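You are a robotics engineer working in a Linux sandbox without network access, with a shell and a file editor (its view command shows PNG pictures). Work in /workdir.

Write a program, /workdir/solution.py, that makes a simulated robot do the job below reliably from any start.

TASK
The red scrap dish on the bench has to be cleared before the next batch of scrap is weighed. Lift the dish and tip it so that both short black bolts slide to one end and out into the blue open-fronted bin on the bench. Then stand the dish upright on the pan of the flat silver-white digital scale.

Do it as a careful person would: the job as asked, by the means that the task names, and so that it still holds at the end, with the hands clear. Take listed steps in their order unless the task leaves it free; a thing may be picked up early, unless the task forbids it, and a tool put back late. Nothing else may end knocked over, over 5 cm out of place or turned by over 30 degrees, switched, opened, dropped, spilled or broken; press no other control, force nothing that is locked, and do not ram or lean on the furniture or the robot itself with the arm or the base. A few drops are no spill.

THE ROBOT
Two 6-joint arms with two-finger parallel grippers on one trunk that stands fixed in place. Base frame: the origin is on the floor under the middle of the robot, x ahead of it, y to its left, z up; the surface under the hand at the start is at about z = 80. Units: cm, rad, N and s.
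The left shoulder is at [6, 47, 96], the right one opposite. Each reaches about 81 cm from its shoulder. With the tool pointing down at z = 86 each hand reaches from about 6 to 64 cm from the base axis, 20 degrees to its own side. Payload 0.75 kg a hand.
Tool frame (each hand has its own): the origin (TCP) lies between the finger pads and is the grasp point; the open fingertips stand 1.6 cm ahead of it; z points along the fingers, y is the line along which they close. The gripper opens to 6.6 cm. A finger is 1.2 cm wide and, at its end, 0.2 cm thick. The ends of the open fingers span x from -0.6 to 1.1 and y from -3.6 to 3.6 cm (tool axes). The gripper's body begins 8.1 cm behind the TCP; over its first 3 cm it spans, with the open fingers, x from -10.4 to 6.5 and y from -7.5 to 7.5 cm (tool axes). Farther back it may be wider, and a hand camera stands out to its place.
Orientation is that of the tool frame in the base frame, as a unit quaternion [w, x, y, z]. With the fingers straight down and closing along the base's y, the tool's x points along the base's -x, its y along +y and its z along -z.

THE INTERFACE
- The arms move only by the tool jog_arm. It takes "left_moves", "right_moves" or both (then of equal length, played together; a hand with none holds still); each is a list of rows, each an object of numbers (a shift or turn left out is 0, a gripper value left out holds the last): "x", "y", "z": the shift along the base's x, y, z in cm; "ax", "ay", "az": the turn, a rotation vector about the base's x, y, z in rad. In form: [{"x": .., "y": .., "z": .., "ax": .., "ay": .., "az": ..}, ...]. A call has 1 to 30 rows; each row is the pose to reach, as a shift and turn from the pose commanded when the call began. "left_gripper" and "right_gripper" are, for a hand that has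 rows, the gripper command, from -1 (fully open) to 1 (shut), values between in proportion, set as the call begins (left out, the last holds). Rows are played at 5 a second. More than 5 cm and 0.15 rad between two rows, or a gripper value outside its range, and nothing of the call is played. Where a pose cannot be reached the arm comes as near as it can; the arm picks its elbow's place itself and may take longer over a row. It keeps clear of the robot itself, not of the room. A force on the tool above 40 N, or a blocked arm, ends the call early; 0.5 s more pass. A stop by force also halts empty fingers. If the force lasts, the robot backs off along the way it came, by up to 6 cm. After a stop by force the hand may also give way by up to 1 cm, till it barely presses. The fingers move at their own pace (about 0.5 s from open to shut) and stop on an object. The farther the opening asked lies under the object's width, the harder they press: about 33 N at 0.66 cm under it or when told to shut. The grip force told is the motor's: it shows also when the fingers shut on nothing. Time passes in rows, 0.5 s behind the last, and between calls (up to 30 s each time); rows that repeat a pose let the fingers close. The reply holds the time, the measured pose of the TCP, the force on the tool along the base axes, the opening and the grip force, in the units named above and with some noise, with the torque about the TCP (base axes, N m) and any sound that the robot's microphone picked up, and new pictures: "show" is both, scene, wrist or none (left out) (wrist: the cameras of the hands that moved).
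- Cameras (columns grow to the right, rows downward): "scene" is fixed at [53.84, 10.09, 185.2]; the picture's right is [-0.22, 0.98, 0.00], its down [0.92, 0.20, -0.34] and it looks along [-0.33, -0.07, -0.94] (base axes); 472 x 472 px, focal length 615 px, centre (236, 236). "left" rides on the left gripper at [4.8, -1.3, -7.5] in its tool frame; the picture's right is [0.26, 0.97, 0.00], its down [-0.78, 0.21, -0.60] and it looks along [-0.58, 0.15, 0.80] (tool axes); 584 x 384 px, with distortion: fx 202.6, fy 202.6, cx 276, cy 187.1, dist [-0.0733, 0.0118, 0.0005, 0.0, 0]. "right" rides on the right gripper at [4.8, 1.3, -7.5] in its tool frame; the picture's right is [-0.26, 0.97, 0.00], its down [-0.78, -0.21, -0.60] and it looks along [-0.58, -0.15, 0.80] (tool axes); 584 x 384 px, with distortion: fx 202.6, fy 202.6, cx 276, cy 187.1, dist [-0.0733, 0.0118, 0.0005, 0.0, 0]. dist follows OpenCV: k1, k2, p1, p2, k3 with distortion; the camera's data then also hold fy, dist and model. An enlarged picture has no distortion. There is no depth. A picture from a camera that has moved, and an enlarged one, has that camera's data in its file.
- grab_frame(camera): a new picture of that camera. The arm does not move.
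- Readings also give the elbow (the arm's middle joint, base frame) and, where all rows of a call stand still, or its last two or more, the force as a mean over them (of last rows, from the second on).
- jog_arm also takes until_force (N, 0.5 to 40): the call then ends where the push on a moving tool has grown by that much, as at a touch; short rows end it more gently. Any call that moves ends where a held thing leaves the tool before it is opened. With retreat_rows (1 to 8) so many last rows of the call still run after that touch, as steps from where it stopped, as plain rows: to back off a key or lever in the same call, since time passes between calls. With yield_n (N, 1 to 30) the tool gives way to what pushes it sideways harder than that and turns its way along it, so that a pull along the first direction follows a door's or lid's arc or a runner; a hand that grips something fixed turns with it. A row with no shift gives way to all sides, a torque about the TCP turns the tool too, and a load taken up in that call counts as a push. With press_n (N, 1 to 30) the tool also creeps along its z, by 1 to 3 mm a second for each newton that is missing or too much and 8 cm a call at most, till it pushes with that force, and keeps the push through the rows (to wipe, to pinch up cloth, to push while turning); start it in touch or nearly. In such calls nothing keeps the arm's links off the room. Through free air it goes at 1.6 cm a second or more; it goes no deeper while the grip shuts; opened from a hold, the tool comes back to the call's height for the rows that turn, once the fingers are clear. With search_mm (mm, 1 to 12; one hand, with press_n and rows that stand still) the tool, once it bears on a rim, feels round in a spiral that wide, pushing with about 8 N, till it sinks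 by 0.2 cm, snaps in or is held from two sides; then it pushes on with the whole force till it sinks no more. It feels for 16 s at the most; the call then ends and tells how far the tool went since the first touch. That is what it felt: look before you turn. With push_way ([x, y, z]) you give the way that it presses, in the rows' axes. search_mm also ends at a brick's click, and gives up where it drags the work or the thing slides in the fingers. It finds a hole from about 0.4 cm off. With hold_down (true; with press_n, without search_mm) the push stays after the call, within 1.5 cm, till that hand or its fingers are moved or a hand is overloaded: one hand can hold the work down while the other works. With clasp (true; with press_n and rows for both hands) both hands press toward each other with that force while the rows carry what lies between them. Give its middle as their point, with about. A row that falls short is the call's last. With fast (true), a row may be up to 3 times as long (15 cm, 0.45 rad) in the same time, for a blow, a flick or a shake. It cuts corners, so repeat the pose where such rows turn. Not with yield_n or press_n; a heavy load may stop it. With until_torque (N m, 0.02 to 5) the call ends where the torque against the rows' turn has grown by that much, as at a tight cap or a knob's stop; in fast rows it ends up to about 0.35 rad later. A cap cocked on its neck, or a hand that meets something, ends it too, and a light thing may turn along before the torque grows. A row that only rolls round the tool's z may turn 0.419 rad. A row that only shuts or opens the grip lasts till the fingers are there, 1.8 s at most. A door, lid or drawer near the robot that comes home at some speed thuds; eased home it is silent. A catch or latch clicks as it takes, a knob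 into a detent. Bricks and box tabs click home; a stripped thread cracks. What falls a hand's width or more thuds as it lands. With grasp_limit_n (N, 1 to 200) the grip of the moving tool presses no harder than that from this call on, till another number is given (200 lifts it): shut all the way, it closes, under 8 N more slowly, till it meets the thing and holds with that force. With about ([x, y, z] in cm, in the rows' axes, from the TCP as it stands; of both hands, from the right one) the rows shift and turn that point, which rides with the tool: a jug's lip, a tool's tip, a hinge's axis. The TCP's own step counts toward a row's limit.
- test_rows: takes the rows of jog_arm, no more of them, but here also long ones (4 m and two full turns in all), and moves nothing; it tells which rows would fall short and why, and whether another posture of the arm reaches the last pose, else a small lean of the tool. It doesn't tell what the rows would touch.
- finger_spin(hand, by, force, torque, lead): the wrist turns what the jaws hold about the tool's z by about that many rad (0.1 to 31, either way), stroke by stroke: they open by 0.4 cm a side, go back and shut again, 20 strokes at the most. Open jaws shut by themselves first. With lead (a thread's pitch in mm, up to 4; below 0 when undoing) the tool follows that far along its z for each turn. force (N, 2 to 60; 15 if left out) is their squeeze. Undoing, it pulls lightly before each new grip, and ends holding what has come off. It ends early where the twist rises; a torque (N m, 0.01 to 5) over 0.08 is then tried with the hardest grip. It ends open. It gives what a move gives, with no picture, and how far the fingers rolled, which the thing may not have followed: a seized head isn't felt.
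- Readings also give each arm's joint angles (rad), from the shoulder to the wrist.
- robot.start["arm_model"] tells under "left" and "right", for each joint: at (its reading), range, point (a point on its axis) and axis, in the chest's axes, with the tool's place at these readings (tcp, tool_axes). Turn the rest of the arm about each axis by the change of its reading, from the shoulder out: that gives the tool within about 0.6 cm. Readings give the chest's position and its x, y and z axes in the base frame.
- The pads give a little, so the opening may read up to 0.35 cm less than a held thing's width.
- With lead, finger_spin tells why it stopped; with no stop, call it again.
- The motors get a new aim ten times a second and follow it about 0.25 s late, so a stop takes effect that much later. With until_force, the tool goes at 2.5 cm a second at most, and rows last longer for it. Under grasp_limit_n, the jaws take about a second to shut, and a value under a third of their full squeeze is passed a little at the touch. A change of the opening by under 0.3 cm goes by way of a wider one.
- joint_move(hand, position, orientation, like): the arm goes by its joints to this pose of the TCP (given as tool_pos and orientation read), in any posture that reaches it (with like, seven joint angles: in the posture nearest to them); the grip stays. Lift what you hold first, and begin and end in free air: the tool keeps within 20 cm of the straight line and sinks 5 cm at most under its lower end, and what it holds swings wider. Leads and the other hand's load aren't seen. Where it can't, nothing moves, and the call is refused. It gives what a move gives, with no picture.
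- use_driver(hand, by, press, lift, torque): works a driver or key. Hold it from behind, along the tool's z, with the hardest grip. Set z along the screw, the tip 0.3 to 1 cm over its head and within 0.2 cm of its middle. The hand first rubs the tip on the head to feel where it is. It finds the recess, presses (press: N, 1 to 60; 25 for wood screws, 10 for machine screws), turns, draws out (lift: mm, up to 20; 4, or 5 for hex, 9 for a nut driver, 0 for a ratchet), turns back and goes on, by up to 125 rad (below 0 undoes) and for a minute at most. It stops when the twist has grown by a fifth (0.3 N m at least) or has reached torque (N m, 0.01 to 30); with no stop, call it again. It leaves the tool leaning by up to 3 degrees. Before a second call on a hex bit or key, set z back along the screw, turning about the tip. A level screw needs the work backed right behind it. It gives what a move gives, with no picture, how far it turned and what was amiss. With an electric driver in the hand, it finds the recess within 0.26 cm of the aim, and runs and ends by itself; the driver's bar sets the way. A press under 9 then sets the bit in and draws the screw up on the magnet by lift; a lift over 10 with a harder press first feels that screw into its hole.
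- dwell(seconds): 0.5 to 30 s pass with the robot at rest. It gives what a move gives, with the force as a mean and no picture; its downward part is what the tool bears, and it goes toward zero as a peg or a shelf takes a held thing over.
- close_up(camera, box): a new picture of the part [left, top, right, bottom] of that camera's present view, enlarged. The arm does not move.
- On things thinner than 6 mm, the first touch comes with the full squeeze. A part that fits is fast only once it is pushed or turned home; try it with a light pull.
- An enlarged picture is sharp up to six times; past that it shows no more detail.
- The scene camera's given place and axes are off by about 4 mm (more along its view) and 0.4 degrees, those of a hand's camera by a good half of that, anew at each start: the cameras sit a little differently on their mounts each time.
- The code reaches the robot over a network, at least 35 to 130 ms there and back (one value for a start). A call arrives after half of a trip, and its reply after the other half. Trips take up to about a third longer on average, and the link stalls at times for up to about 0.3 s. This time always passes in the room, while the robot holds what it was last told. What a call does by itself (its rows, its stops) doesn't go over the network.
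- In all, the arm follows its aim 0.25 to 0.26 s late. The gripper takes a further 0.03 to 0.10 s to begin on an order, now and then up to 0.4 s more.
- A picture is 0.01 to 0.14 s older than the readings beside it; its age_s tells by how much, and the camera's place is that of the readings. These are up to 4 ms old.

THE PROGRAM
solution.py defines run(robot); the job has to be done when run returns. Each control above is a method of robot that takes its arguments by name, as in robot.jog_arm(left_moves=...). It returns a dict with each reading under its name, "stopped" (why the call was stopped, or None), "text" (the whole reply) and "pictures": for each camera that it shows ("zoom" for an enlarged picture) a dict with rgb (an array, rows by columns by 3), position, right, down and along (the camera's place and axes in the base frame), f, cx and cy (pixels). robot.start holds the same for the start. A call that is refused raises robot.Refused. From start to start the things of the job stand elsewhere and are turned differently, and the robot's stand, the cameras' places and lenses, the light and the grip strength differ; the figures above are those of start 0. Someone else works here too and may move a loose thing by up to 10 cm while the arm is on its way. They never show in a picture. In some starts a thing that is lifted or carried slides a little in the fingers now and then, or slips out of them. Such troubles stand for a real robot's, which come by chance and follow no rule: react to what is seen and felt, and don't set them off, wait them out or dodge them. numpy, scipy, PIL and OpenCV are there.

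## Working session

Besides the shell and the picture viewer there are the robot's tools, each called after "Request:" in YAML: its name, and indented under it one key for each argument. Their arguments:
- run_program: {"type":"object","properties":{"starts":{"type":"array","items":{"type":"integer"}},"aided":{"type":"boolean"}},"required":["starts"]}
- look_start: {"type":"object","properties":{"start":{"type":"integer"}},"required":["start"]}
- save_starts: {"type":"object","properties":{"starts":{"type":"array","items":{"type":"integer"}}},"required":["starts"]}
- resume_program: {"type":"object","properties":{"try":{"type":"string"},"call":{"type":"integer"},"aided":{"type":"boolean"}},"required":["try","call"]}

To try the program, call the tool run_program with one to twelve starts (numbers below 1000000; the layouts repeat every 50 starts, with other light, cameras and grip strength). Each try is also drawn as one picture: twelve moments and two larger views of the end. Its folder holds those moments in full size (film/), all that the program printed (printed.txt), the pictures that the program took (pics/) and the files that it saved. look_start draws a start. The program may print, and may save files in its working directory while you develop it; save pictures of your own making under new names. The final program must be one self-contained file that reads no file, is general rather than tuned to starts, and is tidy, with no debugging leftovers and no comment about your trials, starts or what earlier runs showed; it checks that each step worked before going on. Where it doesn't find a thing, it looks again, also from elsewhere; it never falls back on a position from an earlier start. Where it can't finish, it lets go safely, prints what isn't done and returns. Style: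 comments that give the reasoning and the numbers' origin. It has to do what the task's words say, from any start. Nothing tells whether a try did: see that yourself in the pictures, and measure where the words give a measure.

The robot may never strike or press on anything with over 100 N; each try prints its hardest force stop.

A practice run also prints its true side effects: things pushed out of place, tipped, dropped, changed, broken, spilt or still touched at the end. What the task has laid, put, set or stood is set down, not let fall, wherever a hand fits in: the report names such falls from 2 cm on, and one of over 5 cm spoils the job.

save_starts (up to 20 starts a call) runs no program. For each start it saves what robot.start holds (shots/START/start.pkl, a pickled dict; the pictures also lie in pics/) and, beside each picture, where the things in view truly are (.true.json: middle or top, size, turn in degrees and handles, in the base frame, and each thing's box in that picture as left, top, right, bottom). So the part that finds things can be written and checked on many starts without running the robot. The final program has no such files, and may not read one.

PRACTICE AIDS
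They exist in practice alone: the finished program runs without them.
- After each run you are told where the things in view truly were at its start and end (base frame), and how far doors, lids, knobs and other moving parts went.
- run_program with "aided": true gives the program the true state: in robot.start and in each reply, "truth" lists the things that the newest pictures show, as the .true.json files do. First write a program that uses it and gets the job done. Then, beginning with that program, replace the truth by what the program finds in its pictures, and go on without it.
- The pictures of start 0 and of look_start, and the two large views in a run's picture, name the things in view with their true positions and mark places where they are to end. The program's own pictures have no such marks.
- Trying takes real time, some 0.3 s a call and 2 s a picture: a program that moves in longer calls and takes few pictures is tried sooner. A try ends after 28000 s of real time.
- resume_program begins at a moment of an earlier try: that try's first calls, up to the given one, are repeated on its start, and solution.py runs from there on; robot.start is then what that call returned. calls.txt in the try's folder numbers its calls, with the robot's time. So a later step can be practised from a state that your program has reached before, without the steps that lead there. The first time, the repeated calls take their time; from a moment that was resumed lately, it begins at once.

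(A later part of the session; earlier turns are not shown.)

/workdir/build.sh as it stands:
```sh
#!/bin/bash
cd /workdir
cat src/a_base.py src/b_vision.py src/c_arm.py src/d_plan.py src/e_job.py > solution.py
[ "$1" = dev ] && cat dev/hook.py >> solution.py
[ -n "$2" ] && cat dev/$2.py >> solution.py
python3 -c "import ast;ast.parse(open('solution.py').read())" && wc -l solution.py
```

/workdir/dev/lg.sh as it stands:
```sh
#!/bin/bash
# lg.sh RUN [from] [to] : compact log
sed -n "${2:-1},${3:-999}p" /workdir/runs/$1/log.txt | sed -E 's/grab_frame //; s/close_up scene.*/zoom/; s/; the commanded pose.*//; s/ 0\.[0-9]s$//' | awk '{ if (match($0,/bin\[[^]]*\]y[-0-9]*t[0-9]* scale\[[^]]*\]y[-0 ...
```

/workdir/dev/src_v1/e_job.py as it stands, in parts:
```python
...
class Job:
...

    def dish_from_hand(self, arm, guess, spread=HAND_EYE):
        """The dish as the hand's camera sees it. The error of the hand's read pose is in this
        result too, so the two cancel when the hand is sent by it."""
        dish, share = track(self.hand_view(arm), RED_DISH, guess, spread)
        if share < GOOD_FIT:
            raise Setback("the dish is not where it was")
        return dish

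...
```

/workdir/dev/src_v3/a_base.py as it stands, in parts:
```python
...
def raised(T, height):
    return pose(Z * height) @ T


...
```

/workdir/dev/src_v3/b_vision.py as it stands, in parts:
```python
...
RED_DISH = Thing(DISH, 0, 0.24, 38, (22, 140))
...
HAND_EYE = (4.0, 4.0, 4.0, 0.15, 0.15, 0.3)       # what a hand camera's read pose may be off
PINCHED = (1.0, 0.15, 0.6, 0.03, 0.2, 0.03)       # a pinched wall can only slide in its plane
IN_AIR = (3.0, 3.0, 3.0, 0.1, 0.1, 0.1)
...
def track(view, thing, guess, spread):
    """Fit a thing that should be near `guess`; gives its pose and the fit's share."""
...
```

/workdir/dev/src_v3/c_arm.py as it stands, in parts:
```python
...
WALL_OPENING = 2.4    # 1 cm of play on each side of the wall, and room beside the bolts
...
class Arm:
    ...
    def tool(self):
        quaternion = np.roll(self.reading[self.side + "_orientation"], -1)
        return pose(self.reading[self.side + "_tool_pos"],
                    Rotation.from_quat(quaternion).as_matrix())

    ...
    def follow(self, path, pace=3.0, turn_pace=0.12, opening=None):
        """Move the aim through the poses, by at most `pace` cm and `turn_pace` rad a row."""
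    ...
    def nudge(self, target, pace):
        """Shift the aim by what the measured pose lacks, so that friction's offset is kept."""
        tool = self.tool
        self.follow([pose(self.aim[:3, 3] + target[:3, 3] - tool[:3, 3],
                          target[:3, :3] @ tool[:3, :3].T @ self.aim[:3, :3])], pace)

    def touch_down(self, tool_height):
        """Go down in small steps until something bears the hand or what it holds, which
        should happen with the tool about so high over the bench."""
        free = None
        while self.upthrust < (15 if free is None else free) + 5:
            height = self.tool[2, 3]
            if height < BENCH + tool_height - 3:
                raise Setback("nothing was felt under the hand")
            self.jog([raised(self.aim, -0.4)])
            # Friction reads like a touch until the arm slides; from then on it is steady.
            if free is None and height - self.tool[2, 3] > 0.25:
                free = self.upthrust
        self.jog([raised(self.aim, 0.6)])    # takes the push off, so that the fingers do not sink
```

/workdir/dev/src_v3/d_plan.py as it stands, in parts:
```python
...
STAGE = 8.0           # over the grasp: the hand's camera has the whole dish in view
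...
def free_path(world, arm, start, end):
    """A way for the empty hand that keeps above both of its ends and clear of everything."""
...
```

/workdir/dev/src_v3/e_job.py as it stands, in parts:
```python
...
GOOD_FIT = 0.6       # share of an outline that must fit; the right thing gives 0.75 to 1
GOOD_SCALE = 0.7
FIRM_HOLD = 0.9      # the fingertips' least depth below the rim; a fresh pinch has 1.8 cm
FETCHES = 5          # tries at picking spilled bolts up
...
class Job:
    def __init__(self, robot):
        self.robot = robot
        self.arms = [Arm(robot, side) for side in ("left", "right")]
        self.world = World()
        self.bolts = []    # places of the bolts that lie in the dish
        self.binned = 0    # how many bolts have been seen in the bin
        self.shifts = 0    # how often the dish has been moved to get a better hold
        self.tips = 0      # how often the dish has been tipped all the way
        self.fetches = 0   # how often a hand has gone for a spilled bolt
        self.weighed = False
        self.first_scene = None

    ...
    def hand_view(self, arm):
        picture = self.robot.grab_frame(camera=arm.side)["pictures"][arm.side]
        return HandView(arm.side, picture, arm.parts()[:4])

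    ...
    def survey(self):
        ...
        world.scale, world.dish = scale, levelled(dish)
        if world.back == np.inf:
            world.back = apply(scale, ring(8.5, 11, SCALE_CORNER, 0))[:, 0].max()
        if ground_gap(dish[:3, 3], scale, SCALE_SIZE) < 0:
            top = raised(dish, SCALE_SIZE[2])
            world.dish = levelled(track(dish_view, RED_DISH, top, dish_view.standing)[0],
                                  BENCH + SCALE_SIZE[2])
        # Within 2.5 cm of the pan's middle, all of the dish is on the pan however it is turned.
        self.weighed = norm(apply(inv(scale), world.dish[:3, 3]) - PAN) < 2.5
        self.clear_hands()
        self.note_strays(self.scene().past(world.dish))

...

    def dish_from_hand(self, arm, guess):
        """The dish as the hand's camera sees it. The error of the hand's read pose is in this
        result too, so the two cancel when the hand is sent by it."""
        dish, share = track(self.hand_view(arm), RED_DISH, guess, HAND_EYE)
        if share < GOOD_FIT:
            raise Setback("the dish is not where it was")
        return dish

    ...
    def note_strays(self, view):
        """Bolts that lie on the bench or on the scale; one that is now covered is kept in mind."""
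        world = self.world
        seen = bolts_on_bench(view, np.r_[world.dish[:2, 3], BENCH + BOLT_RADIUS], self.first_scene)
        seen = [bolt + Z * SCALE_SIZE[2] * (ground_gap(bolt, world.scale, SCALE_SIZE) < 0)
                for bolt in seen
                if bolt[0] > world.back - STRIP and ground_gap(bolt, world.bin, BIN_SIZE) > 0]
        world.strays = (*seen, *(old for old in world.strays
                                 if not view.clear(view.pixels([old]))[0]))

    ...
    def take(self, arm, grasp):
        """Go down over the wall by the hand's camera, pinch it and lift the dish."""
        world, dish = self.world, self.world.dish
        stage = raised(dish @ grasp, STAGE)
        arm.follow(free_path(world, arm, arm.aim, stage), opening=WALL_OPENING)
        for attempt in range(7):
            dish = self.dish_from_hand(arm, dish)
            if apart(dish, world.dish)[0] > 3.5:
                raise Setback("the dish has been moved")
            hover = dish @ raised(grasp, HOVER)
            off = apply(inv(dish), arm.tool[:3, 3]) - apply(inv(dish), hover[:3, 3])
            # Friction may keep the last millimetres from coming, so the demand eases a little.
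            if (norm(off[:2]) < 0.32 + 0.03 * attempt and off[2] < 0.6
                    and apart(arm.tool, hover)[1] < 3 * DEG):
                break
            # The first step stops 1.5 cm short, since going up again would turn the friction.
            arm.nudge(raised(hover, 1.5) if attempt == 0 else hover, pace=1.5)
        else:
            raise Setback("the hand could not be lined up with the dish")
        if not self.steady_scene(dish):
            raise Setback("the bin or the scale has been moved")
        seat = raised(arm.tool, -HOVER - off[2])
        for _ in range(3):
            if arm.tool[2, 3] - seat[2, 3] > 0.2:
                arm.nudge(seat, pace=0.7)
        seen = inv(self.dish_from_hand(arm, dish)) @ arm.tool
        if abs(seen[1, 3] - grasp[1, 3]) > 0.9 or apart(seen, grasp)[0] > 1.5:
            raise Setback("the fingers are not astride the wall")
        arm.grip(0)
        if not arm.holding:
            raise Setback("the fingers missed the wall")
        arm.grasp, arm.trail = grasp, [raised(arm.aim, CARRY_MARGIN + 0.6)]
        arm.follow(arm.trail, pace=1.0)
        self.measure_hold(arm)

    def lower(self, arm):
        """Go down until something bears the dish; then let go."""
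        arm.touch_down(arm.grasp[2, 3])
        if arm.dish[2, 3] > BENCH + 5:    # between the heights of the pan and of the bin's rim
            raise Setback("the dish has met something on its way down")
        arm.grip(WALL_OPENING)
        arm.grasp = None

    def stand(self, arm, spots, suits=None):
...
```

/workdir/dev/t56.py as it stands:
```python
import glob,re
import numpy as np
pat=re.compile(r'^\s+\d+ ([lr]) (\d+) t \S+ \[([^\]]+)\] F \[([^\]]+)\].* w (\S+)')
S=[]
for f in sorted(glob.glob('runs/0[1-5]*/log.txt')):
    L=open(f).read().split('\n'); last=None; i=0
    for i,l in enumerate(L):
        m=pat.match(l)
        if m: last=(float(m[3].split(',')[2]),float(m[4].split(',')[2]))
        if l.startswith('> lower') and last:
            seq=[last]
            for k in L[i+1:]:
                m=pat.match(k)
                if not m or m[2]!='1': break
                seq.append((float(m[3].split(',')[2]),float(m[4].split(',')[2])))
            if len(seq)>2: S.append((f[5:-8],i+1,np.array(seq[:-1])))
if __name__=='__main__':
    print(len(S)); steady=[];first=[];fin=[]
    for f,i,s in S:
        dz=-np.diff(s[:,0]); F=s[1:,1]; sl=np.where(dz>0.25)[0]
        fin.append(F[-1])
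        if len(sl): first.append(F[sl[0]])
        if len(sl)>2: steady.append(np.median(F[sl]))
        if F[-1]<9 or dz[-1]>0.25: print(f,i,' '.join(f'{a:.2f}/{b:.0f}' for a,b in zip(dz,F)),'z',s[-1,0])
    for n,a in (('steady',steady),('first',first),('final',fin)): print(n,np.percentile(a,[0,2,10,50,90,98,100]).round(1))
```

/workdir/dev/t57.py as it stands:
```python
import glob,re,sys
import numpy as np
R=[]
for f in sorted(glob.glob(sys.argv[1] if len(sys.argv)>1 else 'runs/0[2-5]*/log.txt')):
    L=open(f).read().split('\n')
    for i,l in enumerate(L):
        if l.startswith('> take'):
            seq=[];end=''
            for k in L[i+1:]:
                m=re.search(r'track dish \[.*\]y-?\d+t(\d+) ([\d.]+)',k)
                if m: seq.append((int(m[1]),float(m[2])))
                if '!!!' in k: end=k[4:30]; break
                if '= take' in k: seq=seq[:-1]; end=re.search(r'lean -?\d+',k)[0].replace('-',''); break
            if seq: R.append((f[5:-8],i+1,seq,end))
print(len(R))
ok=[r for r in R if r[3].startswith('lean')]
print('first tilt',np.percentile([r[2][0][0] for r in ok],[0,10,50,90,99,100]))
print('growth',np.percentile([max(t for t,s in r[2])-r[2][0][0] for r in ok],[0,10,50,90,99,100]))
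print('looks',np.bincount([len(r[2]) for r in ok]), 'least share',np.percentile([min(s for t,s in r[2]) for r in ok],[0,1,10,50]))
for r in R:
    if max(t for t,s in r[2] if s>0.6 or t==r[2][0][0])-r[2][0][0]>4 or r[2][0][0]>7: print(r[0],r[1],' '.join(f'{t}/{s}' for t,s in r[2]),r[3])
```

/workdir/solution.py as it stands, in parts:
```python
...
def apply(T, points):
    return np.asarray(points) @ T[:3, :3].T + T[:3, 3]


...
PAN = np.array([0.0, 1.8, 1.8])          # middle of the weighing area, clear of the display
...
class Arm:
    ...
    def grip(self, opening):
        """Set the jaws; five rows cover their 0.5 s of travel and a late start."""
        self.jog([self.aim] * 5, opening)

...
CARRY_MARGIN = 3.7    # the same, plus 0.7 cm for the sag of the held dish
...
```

```bash
cd /workdir; cat > dev/ed.py <<'E'
def edit(p,*pairs):
    s=open(p).read()
    for old,new in pairs:
        assert s.count(old)==1,(old,s.count(old))
        s=s.replace(old,new)
    open(p,'w').write(s)
E
python3 - <<'E'
import sys; sys.path.insert(0,'dev')
from ed import edit
edit('src/b_vision.py',
("""PINCHED = (1.0,""","""KNOWN_TILT = (4.0, 4.0, 4.0, 0.02, 0.02, 0.3)     # from close by, the fingers hide too much for more
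PINCHED = (1.0,"""))
edit('src/c_arm.py',
("""            # Friction reads like a touch until the arm slides; from then on it is steady.
            if free is None and height - self.tool[2, 3] > 0.25:
                free = self.upthrust
""","""            # Friction reads like a touch until the arm slides. It then settles at 4 to 8 N,
            # but reads less as long as only some of the joints slide.
            if free is None and height - self.tool[2, 3] > 0.25:
                free = max(self.upthrust, 6)
"""))
edit('src/e_job.py',
("""GOOD_SCALE = 0.7
""","""FAIR_FIT = 0.5       # seen from just above, a wall of the dish shows too little red to fit
GOOD_SCALE = 0.7
"""),
("""    def dish_from_hand(self, arm, guess):""","""    def dish_from_hand(self, arm, guess, spread=HAND_EYE):"""),
("""        dish, share = track(self.hand_view(arm), RED_DISH, guess, HAND_EYE)
        if share < GOOD_FIT:""","""        dish, share = track(self.hand_view(arm), RED_DISH, guess, spread)
        if share < FAIR_FIT:"""),
("""        world, dish = self.world, self.world.dish
        stage = raised(dish @ grasp, STAGE)
        arm.follow(free_path(world, arm, arm.aim, stage), opening=WALL_OPENING)
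        for attempt in range(7):
            dish = self.dish_from_hand(arm, dish)
""","""        world = self.world
        stage = raised(world.dish @ grasp, STAGE)
        arm.follow(free_path(world, arm, arm.aim, stage), opening=WALL_OPENING)
        dish = from_afar = self.dish_from_hand(arm, world.dish)
        for attempt in range(7):
"""),
("""            arm.nudge(raised(hover, 1.5) if attempt == 0 else hover, pace=1.5)
""","""            arm.nudge(raised(hover, 1.5) if attempt == 0 else hover, pace=1.5)
            dish = self.dish_from_hand(arm, from_afar, KNOWN_TILT)
"""),
("""        seen = inv(self.dish_from_hand(arm, dish)) @ arm.tool""","""        seen = inv(self.dish_from_hand(arm, from_afar, KNOWN_TILT)) @ arm.tool"""))
E
./build.sh dev; awk 'length>100{print FILENAME": "FNR}' src/*.py; W=150 dev/lg.sh 050_start124 402 415;  W=150 dev/lg.sh 050_start124 285 335 | grep -E ' [lr] [0-9]|^>|take|hold|!!!|find_standing' | head -30
```

```text
1617 solution.py
src/b_vision.py: 163
!!! no place for the dish is within reach
> round
 176 l 3 t 252.3 [39.47,18.88,97.41] F [-2.7,0.8,-8.8] q [0.5,1.64,1.15] w 0.18 27.2  
 177 left dish[40.7,14.4,96.4]y40t2 bin[36.1,12.7,83.7]y-178t0 scale[36.0,-27.0,80.9]y-90t0 b[[34.8,7.4,81.2],[36.7,14.5,81.2]]
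 = track dish [40.7,15.2,94.7]y40t5 1.00
 = measure_hold [1.6,3.8,2.3] lean -36 roll -0 twist 1
 178 scene dish[40.7,14.4,96.4]y40t2 
 = track bin [36.0,12.9,80.0]y-178t0 1.00
 = bin_moved False
 = find_scale [35.6,-27.0,80.0]y-90t0
 = scale_moved False
 = bolts_on_bench 
 = note_strays []
> put_back left
 127 l 18 t 183.9 [32.56,-8.65,90.38] F [-4.7,13.8,2.2] q [-0.42,1.14,-2.17] w 2.4 0.1  
 129 l 2 t 185.4 [33.4,-8.9,88.14] F [1.3,-7.3,5.4] q [-0.49,1.02,-2.11] w 2.4 0.0  
 131 l 2 t 186.6 [33.35,-8.75,86.31] F [1.2,-3.3,5.1] q [-0.5,0.97,-2.08] w 2.4 0.1  
 134 l 5 t 189.1 [33.34,-8.65,82.91] F [0.9,-2.4,5.5] q [-0.53,0.92,-2.04] w 2.4 0.1  
 136 l 5 t 191.1 [33.43,-8.68,82.9] F [1.7,-7.6,5.5] q [-0.53,0.91,-2.03] w 0.22 27.2  
 137 l 5 t 192.8 [33.17,-8.06,83.83] F [-1.0,3.9,-8.7] q [-0.5,0.98,-2.08] w 0.2 26.9  
 = measure_hold [0.5,3.4,3.6] lean -34 roll 6 twist -0
 = take [-0.0,3.8,2.6] lean -30 roll -0 twist 0 1.2s
 140 l 30 t 195.7 [33.01,-4.33,94.74] F [-6.2,14.5,-1.0] q [-0.54,1.18,-1.86] w 0.02 21.1 stopped in row 9 (left hand): the held thing left the tool
!!! the left arm stopped: stopped in row 9 (left hand): the held thing left the tool
> round
 141 l 5 t 198.4 [33.02,-4.36,94.76] F [-2.0,8.8,-1.5] q [-0.54,1.18,-1.86] w 2.4 0.0  
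 142 l 15 t 202.0 [6.29,23.16,106.7] F [1.0,-11.8,5.5] q [-0.04,1.62,0.02] w 2.4 0.1  
 = find_standing dish [33.0,-8.5,80.0]y152t0 1.00
 = find_standing bin [36.0,12.9,80.0]y-178t0 1.00
> take left
 146 l 18 t 209.7 [29.6,-10.99,90.7] F [-6.5,23.2,-0.8] q [-0.4,1.07,-2.21] w 2.4 0.1  
 148 l 3 t 211.2 [30.47,-10.8,88.21] F [1.7,-5.6,6.3] q [-0.47,1.02,-2.16] w 2.4 0.0  
 150 l 2 t 212.5 [30.26,-10.51,86.17] F [2.2,-6.4,5.0] q [-0.5,0.98,-2.11] w 2.4 0.2  
```

```bash
cd /workdir; python3 - <<'E'
import sys; sys.path.insert(0,'dev')
from ed import edit
edit('src/b_vision.py',
("# from close by, the fingers hide too much for more","# close by, the outline does not tell the tilt"))
E
./build.sh dev; awk 'length>100{print FILENAME": "FNR}' src/*.py
```

```text
1617 solution.py
```

Request:
run_program:
  starts: [34,184,85,86,87,88,89,90]
  aided: true

```text
start 34: the program ran to its end; ended at 131 s after 107 calls; force stops 0; side effects: none; picture: runs/051_start34/film.png
truly, at the start (base frame, cm): scrap dish middle [35.0, 5.0, 81.5], turned -90.0 degrees; reject bin middle [34.6, 19.0, 83.7], turned -89.0 degrees; short reject bolt middle [35.0, 6.5, 81.6], turned -90.0 degrees; short reject bolt middle [35.0, 3.5, 81.6], turned -90.0 degrees; digital scale pan top [37.8, -17.0, 81.8], turned -90.0 degrees; digital scale tare button middle [27.4, -22.5, 81.9], slid to -0.0 (shut 0.0, open 0.2); digital scale middle [36.0, -17.0, 80.9], turned -90.0 degrees; flange bolt middle [54.5, 11.5, 82.6], turned -44.0 degrees; flange bolt middle [54.5, 16.0, 82.6], turned -67.0 degrees; flange bolt middle [54.5, 20.5, 82.6], turned -90.0 degrees; left nest clamp middle [60.5, -6.9, 88.2], turned to 0.0 degrees (shut 0.0, open 100.0); alignment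 pin middle [54.5, 3.5, 82.7], turned -90.0 degrees; flange bolt middle [58.0, 11.5, 82.6], turned 25.0 degrees; alignment pin middle [54.5, 0.0, 82.7], turned -70.0 degrees; flange bolt middle [58.0, 16.0, 82.6], turned 2.0 degrees; flange bolt middle [58.0, 20.5, 82.6], turned -21.0 degrees
truly, at the end (base frame, cm): scrap dish middle [35.7, -16.9, 83.3], turned -125.0 degrees; reject bin middle [34.6, 19.0, 83.7], turned -89.0 degrees; short reject bolt middle [37.9, 15.0, 81.2], turned -23.0 degrees; short reject bolt middle [39.1, 20.4, 81.7], turned 81.0 degrees; digital scale pan top [37.8, -17.0, 81.8], turned -90.0 degrees; digital scale tare button middle [27.4, -22.5, 81.9], slid to -0.0 (shut 0.0, open 0.2); digital scale middle [36.0, -17.0, 80.9], turned -90.0 degrees
truly, parts that move: digital scale tare button slides from 0 (shut) to 2 (open) mm: -0 at the start, -0 to -0 on the way, -0 at the end; left nest clamp turns from 0 (shut) to 100 (open) degrees: 0 at the start, 0 to 0 on the way, 0 at the end; test bolt turns from 0 (shut) to 790 (open) degrees: 0 at the start, 0 to 0 on the way, 0 at the end; right bench drawer slides from 0 (shut) to 330 (open) mm: 0 at the start, 0 to 0 on the way, 0 at the end
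Done: both bolts are in the bin and the dish stands on the scale.

start 184: the program ran to its end; ended at 113 s after 102 calls; force stops 0; side effects: none; picture: runs/051_start184/film.png
truly, at the start (base frame, cm): scrap dish middle [35.0, 5.0, 81.5], turned -90.0 degrees; reject bin middle [34.6, 19.0, 83.7], turned -89.0 degrees; short reject bolt middle [35.0, 6.5, 81.6], turned -90.0 degrees; short reject bolt middle [35.0, 3.5, 81.6], turned -90.0 degrees; digital scale pan top [37.8, -17.0, 81.8], turned -90.0 degrees; digital scale tare button middle [27.4, -22.5, 81.9], slid to -0.0 (shut 0.0, open 0.2); digital scale middle [36.0, -17.0, 80.9], turned -90.0 degrees; flange bolt middle [54.5, 11.5, 82.6], turned -44.0 degrees; flange bolt middle [54.5, 16.0, 82.6], turned -67.0 degrees; left nest clamp middle [60.5, -6.9, 88.2], turned to 0.0 degrees (shut 0.0, open 100.0); flange bolt middle [54.5, 20.5, 82.6], turned -90.0 degrees; alignment pin middle [54.5, 0.0, 82.7], turned -70.0 degrees; alignment pin middle [54.5, 3.5, 82.7], turned -90.0 degrees; flange bolt middle [58.0, 11.5, 82.6], turned 25.0 degrees; flange bolt middle [58.0, 16.0, 82.6], turned 2.0 degrees; flange bolt middle [58.0, 20.5, 82.6], turned -21.0 degrees
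truly, at the end (base frame, cm): scrap dish middle [37.8, -16.9, 83.3], turned -125.0 degrees; reject bin middle [34.6, 19.0, 83.7], turned -89.0 degrees; short reject bolt middle [39.6, 15.6, 81.2], turned 113.0 degrees; short reject bolt middle [41.8, 17.6, 81.2], turned 19.0 degrees; digital scale pan top [37.8, -17.0, 81.8], turned -90.0 degrees; digital scale tare button middle [27.4, -22.5, 81.9], slid to -0.0 (shut 0.0, open 0.2); digital scale middle [36.0, -17.0, 80.9], turned -90.0 degrees
truly, parts that move: digital scale tare button slides from 0 (shut) to 2 (open) mm: -0 at the start, -0 to -0 on the way, -0 at the end; left nest clamp turns from 0 (shut) to 100 (open) degrees: 0 at the start, 0 to 0 on the way, 0 at the end; right bench drawer slides from 0 (shut) to 330 (open) mm: 0 at the start, 0 to 0 on the way, 0 at the end; scanner trigger slides from 0 (shut) to 4 (open) mm: -0 at the start, -0 to -0 on the way, -0 at the end
Done: both bolts are in the bin and the dish stands on the scale.

start 85: the program ran to its end; ended at 180 s after 142 calls; force stops 0; side effects: none; picture: runs/051_start85/film.png
truly, at the start (base frame, cm): scrap dish middle [35.0, -5.0, 81.5], turned -90.0 degrees; reject bin middle [31.8, 15.2, 83.7], turned -18.0 degrees; short reject bolt middle [35.0, -3.5, 81.6], turned -90.0 degrees; short reject bolt middle [35.0, -6.5, 81.6], turned -90.0 degrees; digital scale pan top [37.8, -27.0, 81.8], turned -90.0 degrees; digital scale middle [36.0, -27.0, 80.9], turned -90.0 degrees; digital scale tare button middle [27.4, -32.5, 81.9], slid to -0.0 (shut 0.0, open 0.2); flange bolt middle [54.5, 6.0, 82.6], turned -67.0 degrees; flange bolt middle [54.5, 10.5, 82.6], turned -90.0 degrees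; flange bolt middle [54.5, 1.5, 82.6], turned -44.0 degrees; flange bolt middle [58.0, 6.0, 82.6], turned 2.0 degrees; flange bolt middle [58.0, 10.5, 82.6], turned -21.0 degrees; flange bolt middle [58.0, 1.5, 82.6], turned 25.0 degrees; alignment pin middle [54.5, -10.0, 82.7], turned -70.0 degrees; left nest clamp middle [60.5, -16.9, 88.2], turned to 0.0 degrees (shut 0.0, open 100.0); alignment pin middle [54.5, -6.5, 82.7], turned -90.0 degrees
truly, at the end (base frame, cm): scrap dish middle [37.7, -27.2, 83.3], turned -60.0 degrees; reject bin middle [31.8, 15.2, 83.7], turned -18.0 degrees; short reject bolt middle [34.1, 10.0, 81.2], turned -14.0 degrees; short reject bolt middle [31.6, 20.6, 81.4], turned 52.0 degrees; digital scale pan top [37.8, -27.0, 81.8], turned -90.0 degrees; digital scale tare button middle [27.4, -32.5, 81.9], slid to -0.0 (shut 0.0, open 0.2); digital scale middle [36.0, -27.0, 80.9], turned -90.0 degrees
truly, parts that move: digital scale tare button slides from 0 (shut) to 2 (open) mm: -0 at the start, -0 to -0 on the way, -0 at the end; left nest clamp turns from 0 (shut) to 100 (open) degrees: 0 at the start, 0 to 0 on the way, 0 at the end; right bench drawer slides from 0 (shut) to 330 (open) mm: 0 at the start, 0 to 0 on the way, 0 at the end; test bolt turns from 0 (shut) to 790 (open) degrees: 0 at the start, 0 to 0 on the way, 0 at the end
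Done: both bolts are in the bin and the dish stands on the scale.

start 86: the program ran to its end; ended at 141 s after 109 calls; force stops 0; side effects: none; picture: runs/051_start86/film.png
truly, at the start (base frame, cm): scrap dish middle [35.0, 0.0, 81.5], turned -90.0 degrees; reject bin middle [36.4, 26.0, 83.7], turned 55.0 degrees; short reject bolt middle [35.0, 1.5, 81.6], turned -90.0 degrees; short reject bolt middle [35.0, -1.5, 81.6], turned -90.0 degrees; digital scale pan top [37.8, -22.0, 81.8], turned -90.0 degrees; digital scale middle [36.0, -22.0, 80.9], turned -90.0 degrees; digital scale tare button middle [27.4, -27.5, 81.9], slid to -0.0 (shut 0.0, open 0.2); flange bolt middle [54.5, 11.0, 82.6], turned -67.0 degrees; flange bolt middle [54.5, 6.5, 82.6], turned -44.0 degrees; left nest clamp middle [60.5, -11.9, 88.2], turned to 0.0 degrees (shut 0.0, open 100.0); flange bolt middle [54.5, 15.5, 82.6], turned -90.0 degrees; alignment pin middle [54.5, -5.0, 82.7], turned -70.0 degrees; alignment pin middle [54.5, -1.5, 82.7], turned -90.0 degrees; flange bolt middle [58.0, 11.0, 82.6], turned 2.0 degrees; flange bolt middle [58.0, 6.5, 82.6], turned 25.0 degrees; flange bolt middle [58.0, 15.5, 82.6], turned -21.0 degrees
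truly, at the end (base frame, cm): scrap dish middle [38.1, -22.3, 83.3], turned -95.0 degrees; reject bin middle [36.5, 26.1, 83.7], turned 55.0 degrees; short reject bolt middle [37.8, 19.5, 81.2], turned -116.0 degrees; short reject bolt middle [28.7, 26.0, 81.2], turned 63.0 degrees; digital scale pan top [37.8, -22.0, 81.8], turned -90.0 degrees; digital scale tare button middle [27.4, -27.5, 81.9], slid to -0.0 (shut 0.0, open 0.2); digital scale middle [36.0, -22.0, 80.9], turned -90.0 degrees
truly, parts that move: digital scale tare button slides from 0 (shut) to 2 (open) mm: -0 at the start, -0 to -0 on the way, -0 at the end; left nest clamp turns from 0 (shut) to 100 (open) degrees: 0 at the start, 0 to 0 on the way, 0 at the end; test bolt turns from 0 (shut) to 790 (open) degrees: 0 at the start, 0 to 0 on the way, 0 at the end; right bench drawer slides from 0 (shut) to 330 (open) mm: 0 at the start, 0 to 0 on the way, 0 at the end
Done: both bolts are in the bin and the dish stands on the scale.

start 87: the program ran to its end; ended at 135 s after 104 calls; force stops 0; side effects: none; picture: runs/051_start87/film.png
truly, at the start (base frame, cm): scrap dish middle [35.0, 0.0, 81.5], turned -90.0 degrees; reject bin middle [38.5, 30.0, 83.7], turned -89.0 degrees; short reject bolt middle [35.0, 1.5, 81.6], turned -90.0 degrees; short reject bolt middle [35.0, -1.5, 81.6], turned -90.0 degrees; digital scale pan top [37.8, -22.0, 81.8], turned -90.0 degrees; digital scale middle [36.0, -22.0, 80.9], turned -90.0 degrees; digital scale tare button middle [27.4, -27.5, 81.9], slid to -0.0 (shut 0.0, open 0.2); flange bolt middle [54.5, 11.0, 82.6], turned -67.0 degrees; flange bolt middle [54.5, 15.5, 82.6], turned -90.0 degrees; flange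 bolt middle [54.5, 6.5, 82.6], turned -44.0 degrees; alignment pin middle [54.5, -5.0, 82.7], turned -70.0 degrees; left nest clamp middle [60.5, -11.9, 88.2], turned to 0.0 degrees (shut 0.0, open 100.0); alignment pin middle [54.5, -1.5, 82.7], turned -90.0 degrees; flange bolt middle [58.0, 11.0, 82.6], turned 2.0 degrees; flange bolt middle [58.0, 15.5, 82.6], turned -21.0 degrees; flange bolt middle [58.0, 6.5, 82.6], turned 25.0 degrees
truly, at the end (base frame, cm): scrap dish middle [37.6, -22.7, 83.3], turned -93.0 degrees; reject bin middle [38.7, 30.1, 83.7], turned -89.0 degrees; short reject bolt middle [40.6, 32.1, 81.2], turned 63.0 degrees; short reject bolt middle [41.3, 30.7, 81.2], turned -129.0 degrees; digital scale pan top [37.8, -22.0, 81.8], turned -90.0 degrees; digital scale tare button middle [27.4, -27.5, 81.9], slid to -0.0 (shut 0.0, open 0.2); digital scale middle [36.0, -22.0, 80.9], turned -90.0 degrees
truly, parts that move: digital scale tare button slides from 0 (shut) to 2 (open) mm: -0 at the start, -0 to -0 on the way, -0 at the end; left nest clamp turns from 0 (shut) to 100 (open) degrees: 0 at the start, 0 to 0 on the way, 0 at the end; test bolt turns from 0 (shut) to 790 (open) degrees: 0 at the start, 0 to 0 on the way, 0 at the end; right bench drawer slides from 0 (shut) to 330 (open) mm: 0 at the start, 0 to 0 on the way, 0 at the end
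Done: both bolts are in the bin and the dish stands on the scale.

start 88: the program ran to its end; ended at 151 s after 110 calls; force stops 0; side effects: none; picture: runs/051_start88/film.png
truly, at the start (base frame, cm): scrap dish middle [35.0, 5.0, 81.5], turned -90.0 degrees; reject bin middle [29.5, 23.8, 83.7], turned 170.0 degrees; short reject bolt middle [35.0, 6.5, 81.6], turned -90.0 degrees; short reject bolt middle [35.0, 3.5, 81.6], turned -90.0 degrees; digital scale pan top [37.8, -17.0, 81.8], turned -90.0 degrees; digital scale middle [36.0, -17.0, 80.9], turned -90.0 degrees; digital scale tare button middle [27.4, -22.5, 81.9], slid to -0.0 (shut 0.0, open 0.2); flange bolt middle [54.5, 16.0, 82.6], turned -67.0 degrees; flange bolt middle [54.5, 20.5, 82.6], turned -90.0 degrees; flange bolt middle [54.5, 11.5, 82.6], turned -44.0 degrees; flange bolt middle [58.0, 16.0, 82.6], turned 2.0 degrees; flange bolt middle [58.0, 20.5, 82.6], turned -21.0 degrees; left nest clamp middle [60.5, -6.9, 88.2], turned to 0.0 degrees (shut 0.0, open 100.0); flange bolt middle [58.0, 11.5, 82.6], turned 25.0 degrees; alignment pin middle [54.5, 0.0, 82.7], turned -70.0 degrees; bolt tray middle [58.0, 16.0, 81.8], turned -90.0 degrees
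truly, at the end (base frame, cm): scrap dish middle [37.6, -16.8, 83.3], turned -87.0 degrees; reject bin middle [29.4, 23.8, 83.7], turned 170.0 degrees; short reject bolt middle [23.9, 18.5, 81.2], turned 166.0 degrees; short reject bolt middle [30.6, 27.4, 81.2], turned 150.0 degrees; digital scale pan top [37.8, -17.0, 81.8], turned -90.0 degrees; digital scale tare button middle [27.4, -22.5, 81.9], slid to -0.0 (shut 0.0, open 0.2); digital scale middle [36.0, -17.0, 80.9], turned -90.0 degrees
truly, parts that move: digital scale tare button slides from 0 (shut) to 2 (open) mm: -0 at the start, -0 to -0 on the way, -0 at the end; left nest clamp turns from 0 (shut) to 100 (open) degrees: 0 at the start, 0 to 0 on the way, 0 at the end; right bench drawer slides from 0 (shut) to 330 (open) mm: 0 at the start, 0 to 0 on the way, 0 at the end
Setback: the dish is not where it was.
Done: both bolts are in the bin and the dish stands on the scale.

start 89: the program ran to its end; ended at 248 s after 184 calls; force stops 0; side effects: none; picture: runs/051_start89/film.png
truly, at the start (base frame, cm): scrap dish middle [35.0, -5.0, 81.5], turned -90.0 degrees; reject bin middle [38.6, 11.9, 83.7], turned -144.0 degrees; short reject bolt middle [35.0, -3.5, 81.6], turned -90.0 degrees; short reject bolt middle [35.0, -6.5, 81.6], turned -90.0 degrees; digital scale pan top [37.8, -27.0, 81.8], turned -90.0 degrees; digital scale tare button middle [27.4, -32.5, 81.9], slid to -0.0 (shut 0.0, open 0.2); digital scale middle [36.0, -27.0, 80.9], turned -90.0 degrees; battery pack middle [62.0, 37.0, 111.9], turned -90.0 degrees; direction switch middle [61.4, 34.0, 107.5], slid to 0.0 (shut 0.0, open 1.2); cordless nutrunner middle [62.0, 37.0, 95.3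], turned -90.0 degrees; pallet switch middle [57.5, 55.5, 88.2], turned to 0.0 degrees (shut 0.0, open 90.0); left nest clamp middle [60.5, -16.9, 88.2], turned to 0.0 degrees (shut 0.0, open 100.0); alignment pin middle [54.5, -10.0, 82.7], turned -70.0 degrees; slide switch middle [57.5, 64.5, 88.2], turned to 0.0 degrees (shut 0.0, open 90.0); alignment pin middle [54.5, -6.5, 82.7], turned -90.0 degrees
truly, at the end (base frame, cm): scrap dish middle [37.9, -26.3, 83.3], turned -91.0 degrees; reject bin middle [38.6, 11.9, 83.7], turned -144.0 degrees; short reject bolt middle [39.7, 6.4, 81.2], turned -100.0 degrees; short reject bolt middle [43.9, 8.8, 81.2], turned 126.0 degrees; digital scale pan top [37.8, -27.0, 81.8], turned -90.0 degrees; digital scale tare button middle [27.4, -32.5, 81.9], slid to -0.0 (shut 0.0, open 0.2); digital scale middle [36.0, -27.0, 80.9], turned -90.0 degrees
truly, parts that move: digital scale tare button slides from 0 (shut) to 2 (open) mm: -0 at the start, -0 to -0 on the way, -0 at the end; direction switch slides from 0 (shut) to 12 (open) mm: 0 at the start, 0 to 0 on the way, 0 at the end; pallet switch turns from 0 (shut) to 90 (open) degrees: 0 at the start, 0 to 0 on the way, 0 at the end; left nest clamp turns from 0 (shut) to 100 (open) degrees: 0 at the start, 0 to 0 on the way, 0 at the end; slide switch turns from 0 (shut) to 90 (open) degrees: 0 at the start, 0 to 0 on the way, 0 at the end; scanner trigger slides from 0 (shut) to 4 (open) mm: -0 at the start, -0 to -0 on the way, -0 at the end; right bench drawer slides from 0 (shut) to 330 (open) mm: 0 at the start, 0 to 0 on the way, 0 at the end
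Setback: the dish has slid too far to be tipped.
Done: both bolts are in the bin and the dish stands on the scale.

start 90: the program ran to its end; ended at 200 s after 145 calls; force stops 0; side effects: none; picture: runs/051_start90/film.png
truly, at the start (base frame, cm): scrap dish middle [45.0, -10.0, 81.5], turned -90.0 degrees; reject bin middle [45.7, 14.6, 83.7], turned 17.0 degrees; short reject bolt middle [45.0, -8.5, 81.6], turned -90.0 degrees; short reject bolt middle [45.0, -11.5, 81.6], turned -90.0 degrees; digital scale pan top [47.8, -32.0, 81.8], turned -90.0 degrees; digital scale tare button middle [37.4, -37.5, 81.9], slid to -0.0 (shut 0.0, open 0.2); digital scale middle [46.0, -32.0, 80.9], turned -90.0 degrees
truly, at the end (base frame, cm): scrap dish middle [47.6, -31.9, 83.3], turned -91.0 degrees; reject bin middle [45.7, 14.6, 83.7], turned 17.0 degrees; short reject bolt middle [42.9, 19.0, 81.2], turned -8.0 degrees; short reject bolt middle [43.8, 21.0, 81.2], turned -151.0 degrees; digital scale pan top [47.8, -32.0, 81.8], turned -90.0 degrees; digital scale tare button middle [37.4, -37.5, 81.9], slid to -0.0 (shut 0.0, open 0.2)
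truly, parts that move: digital scale tare button slides from 0 (shut) to 2 (open) mm: -0 at the start, -0 to -0 on the way, -0 at the end; left nest clamp turns from 0 (shut) to 100 (open) degrees: 0 at the start, 0 to 0 on the way, 0 at the end; test bolt turns from 0 (shut) to 790 (open) degrees: 0 at the start, 0 to 0 on the way, 0 at the end; scanner trigger slides from 0 (shut) to 4 (open) mm: -0 at the start, -0 to -0 on the way, -0 at the end
Done: both bolts are in the bin and the dish stands on the scale.
```

```bash
cd /workdir; cat dev/chk.py; python3 dev/t57.py 'runs/051*/log.txt'; python3 dev/t56.py | grep -E '^051|steady|final'; W=150 dev/lg.sh 051_start34 | tail -62 | grep -E ' [lr] [0-9]|^>|take|hold|!!!|offset|find_standing dish|scene dish' | head -40
```

```text
import numpy as np,sys
# start: bin x y yaw, bolt1, bolt2, dish xyz, pan xy
for l in sys.stdin:
    v=list(map(float,l.split())); s,bx,by,yw=v[:4]; a=np.radians(yw); R=np.array([[np.cos(a),np.sin(a)],[-np.sin(a),np.cos(a)]])
    b=[R@(np.array(v[i:i+2])-(bx,by)) for i in (4,6)]
    print(int(s),[np.round(x,1).tolist() for x in b],'inside' if all(abs(x[0])<5.3 and abs(x[1])<7.9 for x in b) else 'OUTSIDE','dish off pan middle %.1f'%np.hypot(v[8]-v[10],v[9]-v[11]))
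21
first tilt [1.   1.9  3.   4.   4.81 5.  ]
growth [0.   0.   0.   1.   1.81 2.  ]
looks [ 0  0  0  0 18  2] least share [0.7    0.7019 0.8    1.    ]
051_start184 111 0.23/3 0.28/5 0.38/4 0.44/3 0.34/4 0.39/5 0.42/3 0.39/5 0.17/6 0.19/7 0.22/9 0.33/11 z 82.32
steady [-1.5  3.7  4.6  5.6  6.5  7.   8.2]
final [ 2.3  6.5  9.  12.  15.2 17.8 21.1]
 = measure_hold [-2.4,-4.1,3.0] lean 15 roll 3 twist 0
 79 scene dish[37.7,-16.6,85.4]y-122t22 
 80 r 5 t 102.3 [38.25,-21.31,88.17] F [9.2,7.2,0.3] q [0.25,0.82,-0.61] w 0.21 32.2  
 = measure_hold [-2.4,-4.2,2.9] lean 13 roll 4 twist 0
 82 scene dish[36.4,-17.0,87.1]y-124t8 
 = true_offset [1.3,0.6,0.3] seen in bin [36.0,1.1,7.2]
 84 r 1 t 108.3 [37.47,-21.45,87.87] F [12.7,8.0,-4.9] q [0.21,0.82,-0.56] w 0.21 33.2  
 85 scene dish[35.6,-17.2,86.7]y-125t7 
> lower right
 86 r 1 t 113.5 [37.26,-21.58,87.74] F [12.4,7.4,-1.6] q [0.21,0.82,-0.56] w 0.21 33.3  
 87 r 1 t 114.3 [37.33,-21.52,87.65] F [8.8,5.6,0.4] q [0.21,0.8,-0.57] w 0.21 33.1  
 88 r 1 t 115.1 [37.44,-21.48,87.6] F [6.3,3.5,2.6] q [0.21,0.79,-0.57] w 0.21 33.3  
 89 r 1 t 115.9 [37.52,-21.39,87.54] F [3.3,1.7,5.3] q [0.21,0.78,-0.57] w 0.21 32.9  
 90 r 1 t 116.7 [37.55,-21.39,87.22] F [3.0,2.2,5.5] q [0.22,0.77,-0.58] w 0.21 33.0  
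 91 r 1 t 117.5 [37.49,-21.42,86.77] F [2.9,1.3,5.9] q [0.22,0.75,-0.58] w 0.21 32.9  
 92 r 1 t 118.3 [37.53,-21.4,86.39] F [3.9,1.2,5.1] q [0.22,0.74,-0.58] w 0.21 33.5  
 93 r 1 t 119.1 [37.49,-21.38,86.03] F [4.0,2.3,6.9] q [0.22,0.73,-0.59] w 0.21 33.3  
 94 r 1 t 119.9 [37.47,-21.38,85.63] F [4.3,1.0,5.9] q [0.23,0.72,-0.59] w 0.21 33.1  
 95 r 1 t 120.8 [37.48,-21.39,85.15] F [3.7,0.8,6.2] q [0.23,0.7,-0.6] w 0.21 33.6  
 96 r 1 t 121.6 [37.47,-21.35,84.96] F [2.9,2.4,9.6] q [0.24,0.7,-0.6] w 0.21 32.7  
 97 r 1 t 122.4 [37.53,-21.28,84.92] F [1.9,0.9,14.0] q [0.24,0.69,-0.61] w 0.21 32.9  
 98 r 1 t 123.2 [37.53,-21.27,84.92] F [-1.5,-0.1,4.1] q [0.24,0.69,-0.61] w 0.21 33.4  
 99 r 5 t 125.0 [37.46,-21.32,84.89] F [3.1,2.0,2.3] q [0.24,0.69,-0.61] w 2.39 0.0  
> round
 100 r 6 t 126.8 [36.95,-21.62,91.36] F [-0.9,-0.9,-9.4] q [0.19,0.93,-0.53] w 2.39 0.0  
 101 r 13 t 130.0 [6.09,-23.66,106.34] F [1.5,11.2,5.4] q [0.02,1.59,-0.02] w 2.39 0.1  
 102 scene dish[35.7,-16.9,83.3]y-125t0 
 = find_standing dish [36.4,-16.3,80.0]y55t0 1.00
 104 scene dish[35.7,-16.9,83.3]y-125t0 
```

```bash
cd /workdir; python3 - <<'E'
import sys; sys.path.insert(0,'dev')
from ed import edit
edit('src/e_job.py',
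("""        self.weighed = False
""","""        self.set_down = False    # whether the dish stands where a hand left it, and did not fall
        self.weighed = False
"""),
("""        self.weighed = norm(apply(inv(scale), world.dish[:3, 3]) - PAN) < 2.5
""","""        self.weighed = self.set_down and norm(apply(inv(scale), world.dish[:3, 3]) - PAN) < 2.5
"""),
("""        arm.grasp, arm.trail = grasp, [raised(arm.aim, CARRY_MARGIN + 0.6)]
""","""        arm.grasp, arm.trail = grasp, [raised(arm.aim, CARRY_MARGIN + 0.6)]
        self.set_down = False
"""),
("""        arm.grip(WALL_OPENING)
        arm.grasp = None
""","""        # The jaws may tell that the dish has left them, which is now as it should be.
        self.set_down = True
        arm.grip(WALL_OPENING)
        arm.grasp = None
"""))
s=open('src/e_job.py').read()
s=s.replace("        # The jaws may tell that the dish has left them, which is now as it should be.\n","")
open('src/e_job.py','w').write(s)
E
./build.sh; grep -n -i -E "hook|truth|pickle|open\(|debug|trial|start [0-9]" solution.py; awk 'length>100{print FNR}' solution.py; python3 -m pyflakes solution.py 2>&1 | head; sed -n '/^class Job/,/def count_binned/p' solution.py; cp solution.py dev/solution_052.py; rm -rf dev/src_v3; cp -r src dev/src_v3
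```

```text
1522 solution.py
python3.13: No module named pyflakes
class Job:
    def __init__(self, robot):
        self.robot = robot
        self.arms = [Arm(robot, side) for side in ("left", "right")]
        self.world = World()
        self.bolts = []    # places of the bolts that lie in the dish
        self.binned = 0    # how many bolts have been seen in the bin
        self.shifts = 0    # how often the dish has been moved to get a better hold
        self.tips = 0      # how often the dish has been tipped all the way
        self.fetches = 0   # how often a hand has gone for a spilled bolt
        self.set_down = False    # whether the dish stands where a hand left it, and did not fall
        self.weighed = False
        self.first_scene = None

    # ---- looking

    def scene(self):
        picture = self.robot.grab_frame(camera="scene")["pictures"]["scene"]
        view = View("scene", picture, [part for arm in self.arms for part in arm.parts()])
        self.first_scene = self.first_scene or view
        return view

    def hand_view(self, arm):
        picture = self.robot.grab_frame(camera=arm.side)["pictures"][arm.side]
        return HandView(arm.side, picture, arm.parts()[:4])

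    def close_up(self, view, T, radius):
        point = T[:3, 3]
        reach = min(radius * view.K[0, 0] / view.distance(point), view.size.min() / 2 - 1)
        middle = np.clip(view.pixels(point), reach, view.size - 1 - reach)
        reply = self.robot.close_up(camera=view.camera,
                                    box=[int(v) for v in np.r_[middle - reach, middle + reach]])
        return type(view)(view.camera, reply["pictures"]["zoom"], view.robot_parts)

    def nearest_arms(self, place):
        return sorted(self.arms, key=lambda arm: norm(arm.shoulder[:2] - place[:2]))

    def views(self, places):
        """The scene camera's view and then, as long as more are wanted, the hands' views down
        on these places."""
        yield self.scene()
        for place in places:
            self.clear_hands()
            arm = self.nearest_arms(place)[0]
            arm.follow(free_path(self.world, arm, arm.aim, lookout(self.world, arm, place)),
                       opening=FULL_OPENING)
            yield self.hand_view(arm)

    def find_scale(self, view):
        finder = ScaleFinder(view)
        T, score = (None, 0.0) if self.world.scale is None else finder.refine(self.world.scale)
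        if score < GOOD_SCALE:
            T, score = finder.search()
        return T if score >= GOOD_SCALE else None

    def survey(self):
        """Find the dish with the bolts in it, the bin and the scale."""
        world, dish, bin_pose, scale = self.world, None, None, None
        for view in self.views([(34, y) for y in (5, 25, -5, -25)]):
            if dish is None:
                T, share = find_standing(view, RED_DISH)
                if share >= GOOD_FIT:
                    dish, dish_view = T, view
                    self.bolts = bolts_in_dish(self.close_up(view, T, 9), T)
            if bin_pose is None:
                T, share = find_standing(view, BLUE_BIN)
                if share >= GOOD_FIT:
                    world.bin = bin_pose = levelled(T)
            if scale is None:
                scale = self.find_scale(view.past(dish))
            missing = [name for name, T in (("dish", dish), ("bin", bin_pose), ("scale", scale))
                       if T is None]
            if not missing:
                break
        else:
            raise Setback(f"the {' and the '.join(missing)} could not be found")
        world.scale, world.dish = scale, levelled(dish)
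        if world.back == np.inf:
            world.back = apply(scale, ring(8.5, 11, SCALE_CORNER, 0))[:, 0].max()
        if ground_gap(dish[:3, 3], scale, SCALE_SIZE) < 0:
            top = raised(dish, SCALE_SIZE[2])
            world.dish = levelled(track(dish_view, RED_DISH, top, dish_view.standing)[0],
                                  BENCH + SCALE_SIZE[2])
        # Within 2.5 cm of the pan's middle, all of the dish is on the pan however it is turned.
        self.weighed = self.set_down and norm(apply(inv(scale), world.dish[:3, 3]) - PAN) < 2.5
        self.clear_hands()
        self.note_strays(self.scene().past(world.dish))

    def count_binned(self):
```

```bash
cd /workdir && cmp solution.py dev/solution_052.py && echo same && wc -l solution.py && python3 -m py_compile solution.py && grep -n "truth\|open(\|pickle\|DEV\|spill_hook" solution.py | head; sed -n 1,80p solution.py
```

```text
same
1522 solution.py
"""Tip the two bolts from the red dish into the blue bin, then stand the dish on the scale.

The dish (8 cm across) is wider than the gripper opens, so it is pinched by a long wall.
One arm cannot span both the bin and the scale, so the dish changes hands on the bench.
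Each round begins with a fresh look and does the next thing that is still undone; a thing
that was moved or a dish that slipped is thus met by the same code as the plain case.
A bolt that was spilled on the bench is laid back into the dish and tipped out again.

Lengths are in cm, angles in rad, poses are 4 x 4 matrices in the base frame.
"""
from contextlib import suppress
from copy import copy
from dataclasses import dataclass
from functools import partial
from itertools import product

import cv2
import numpy as np
from numpy.linalg import inv, norm
from scipy.optimize import least_squares
from scipy.spatial.transform import Rotation

X, Y, Z = np.eye(3)
DEG = np.pi / 180


class Setback(Exception):
    """A step did not work out; the job goes on from a fresh look."""


# ---------------------------------------------------------------- geometry

def turn(vector):
    return cv2.Rodrigues(np.asarray(vector, float))[0]


def spin(axis, angles):
    """Rotation matrices about one axis for an array of angles."""
    return Rotation.from_rotvec(np.outer(angles, axis)).as_matrix()


def rotvec(matrix):
    return Rotation.from_matrix(matrix).as_rotvec()


def pose(position, axes=np.eye(3)):
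    T = np.eye(4)
    T[:3, :3], T[:3, 3] = axes, position
    return T


def level(x, y, z, yaw):
    return pose((x, y, z), turn(Z * yaw))


def raised(T, height):
    return pose(Z * height) @ T


def apply(T, points):
    return np.asarray(points) @ T[:3, :3].T + T[:3, 3]


def yaw_of(T):
    return np.arctan2(T[1, 0], T[0, 0])


def tilt_of(T):
    return np.arccos(np.clip(T[2, 2], -1, 1))


def wrap(angle):
    return (angle + np.pi) % (2 * np.pi) - np.pi


def apart(A, B):
    """Distance and angle between two poses."""
    return norm(A[:3, 3] - B[:3, 3]), norm(rotvec(A[:3, :3] @ B[:3, :3].T))
```

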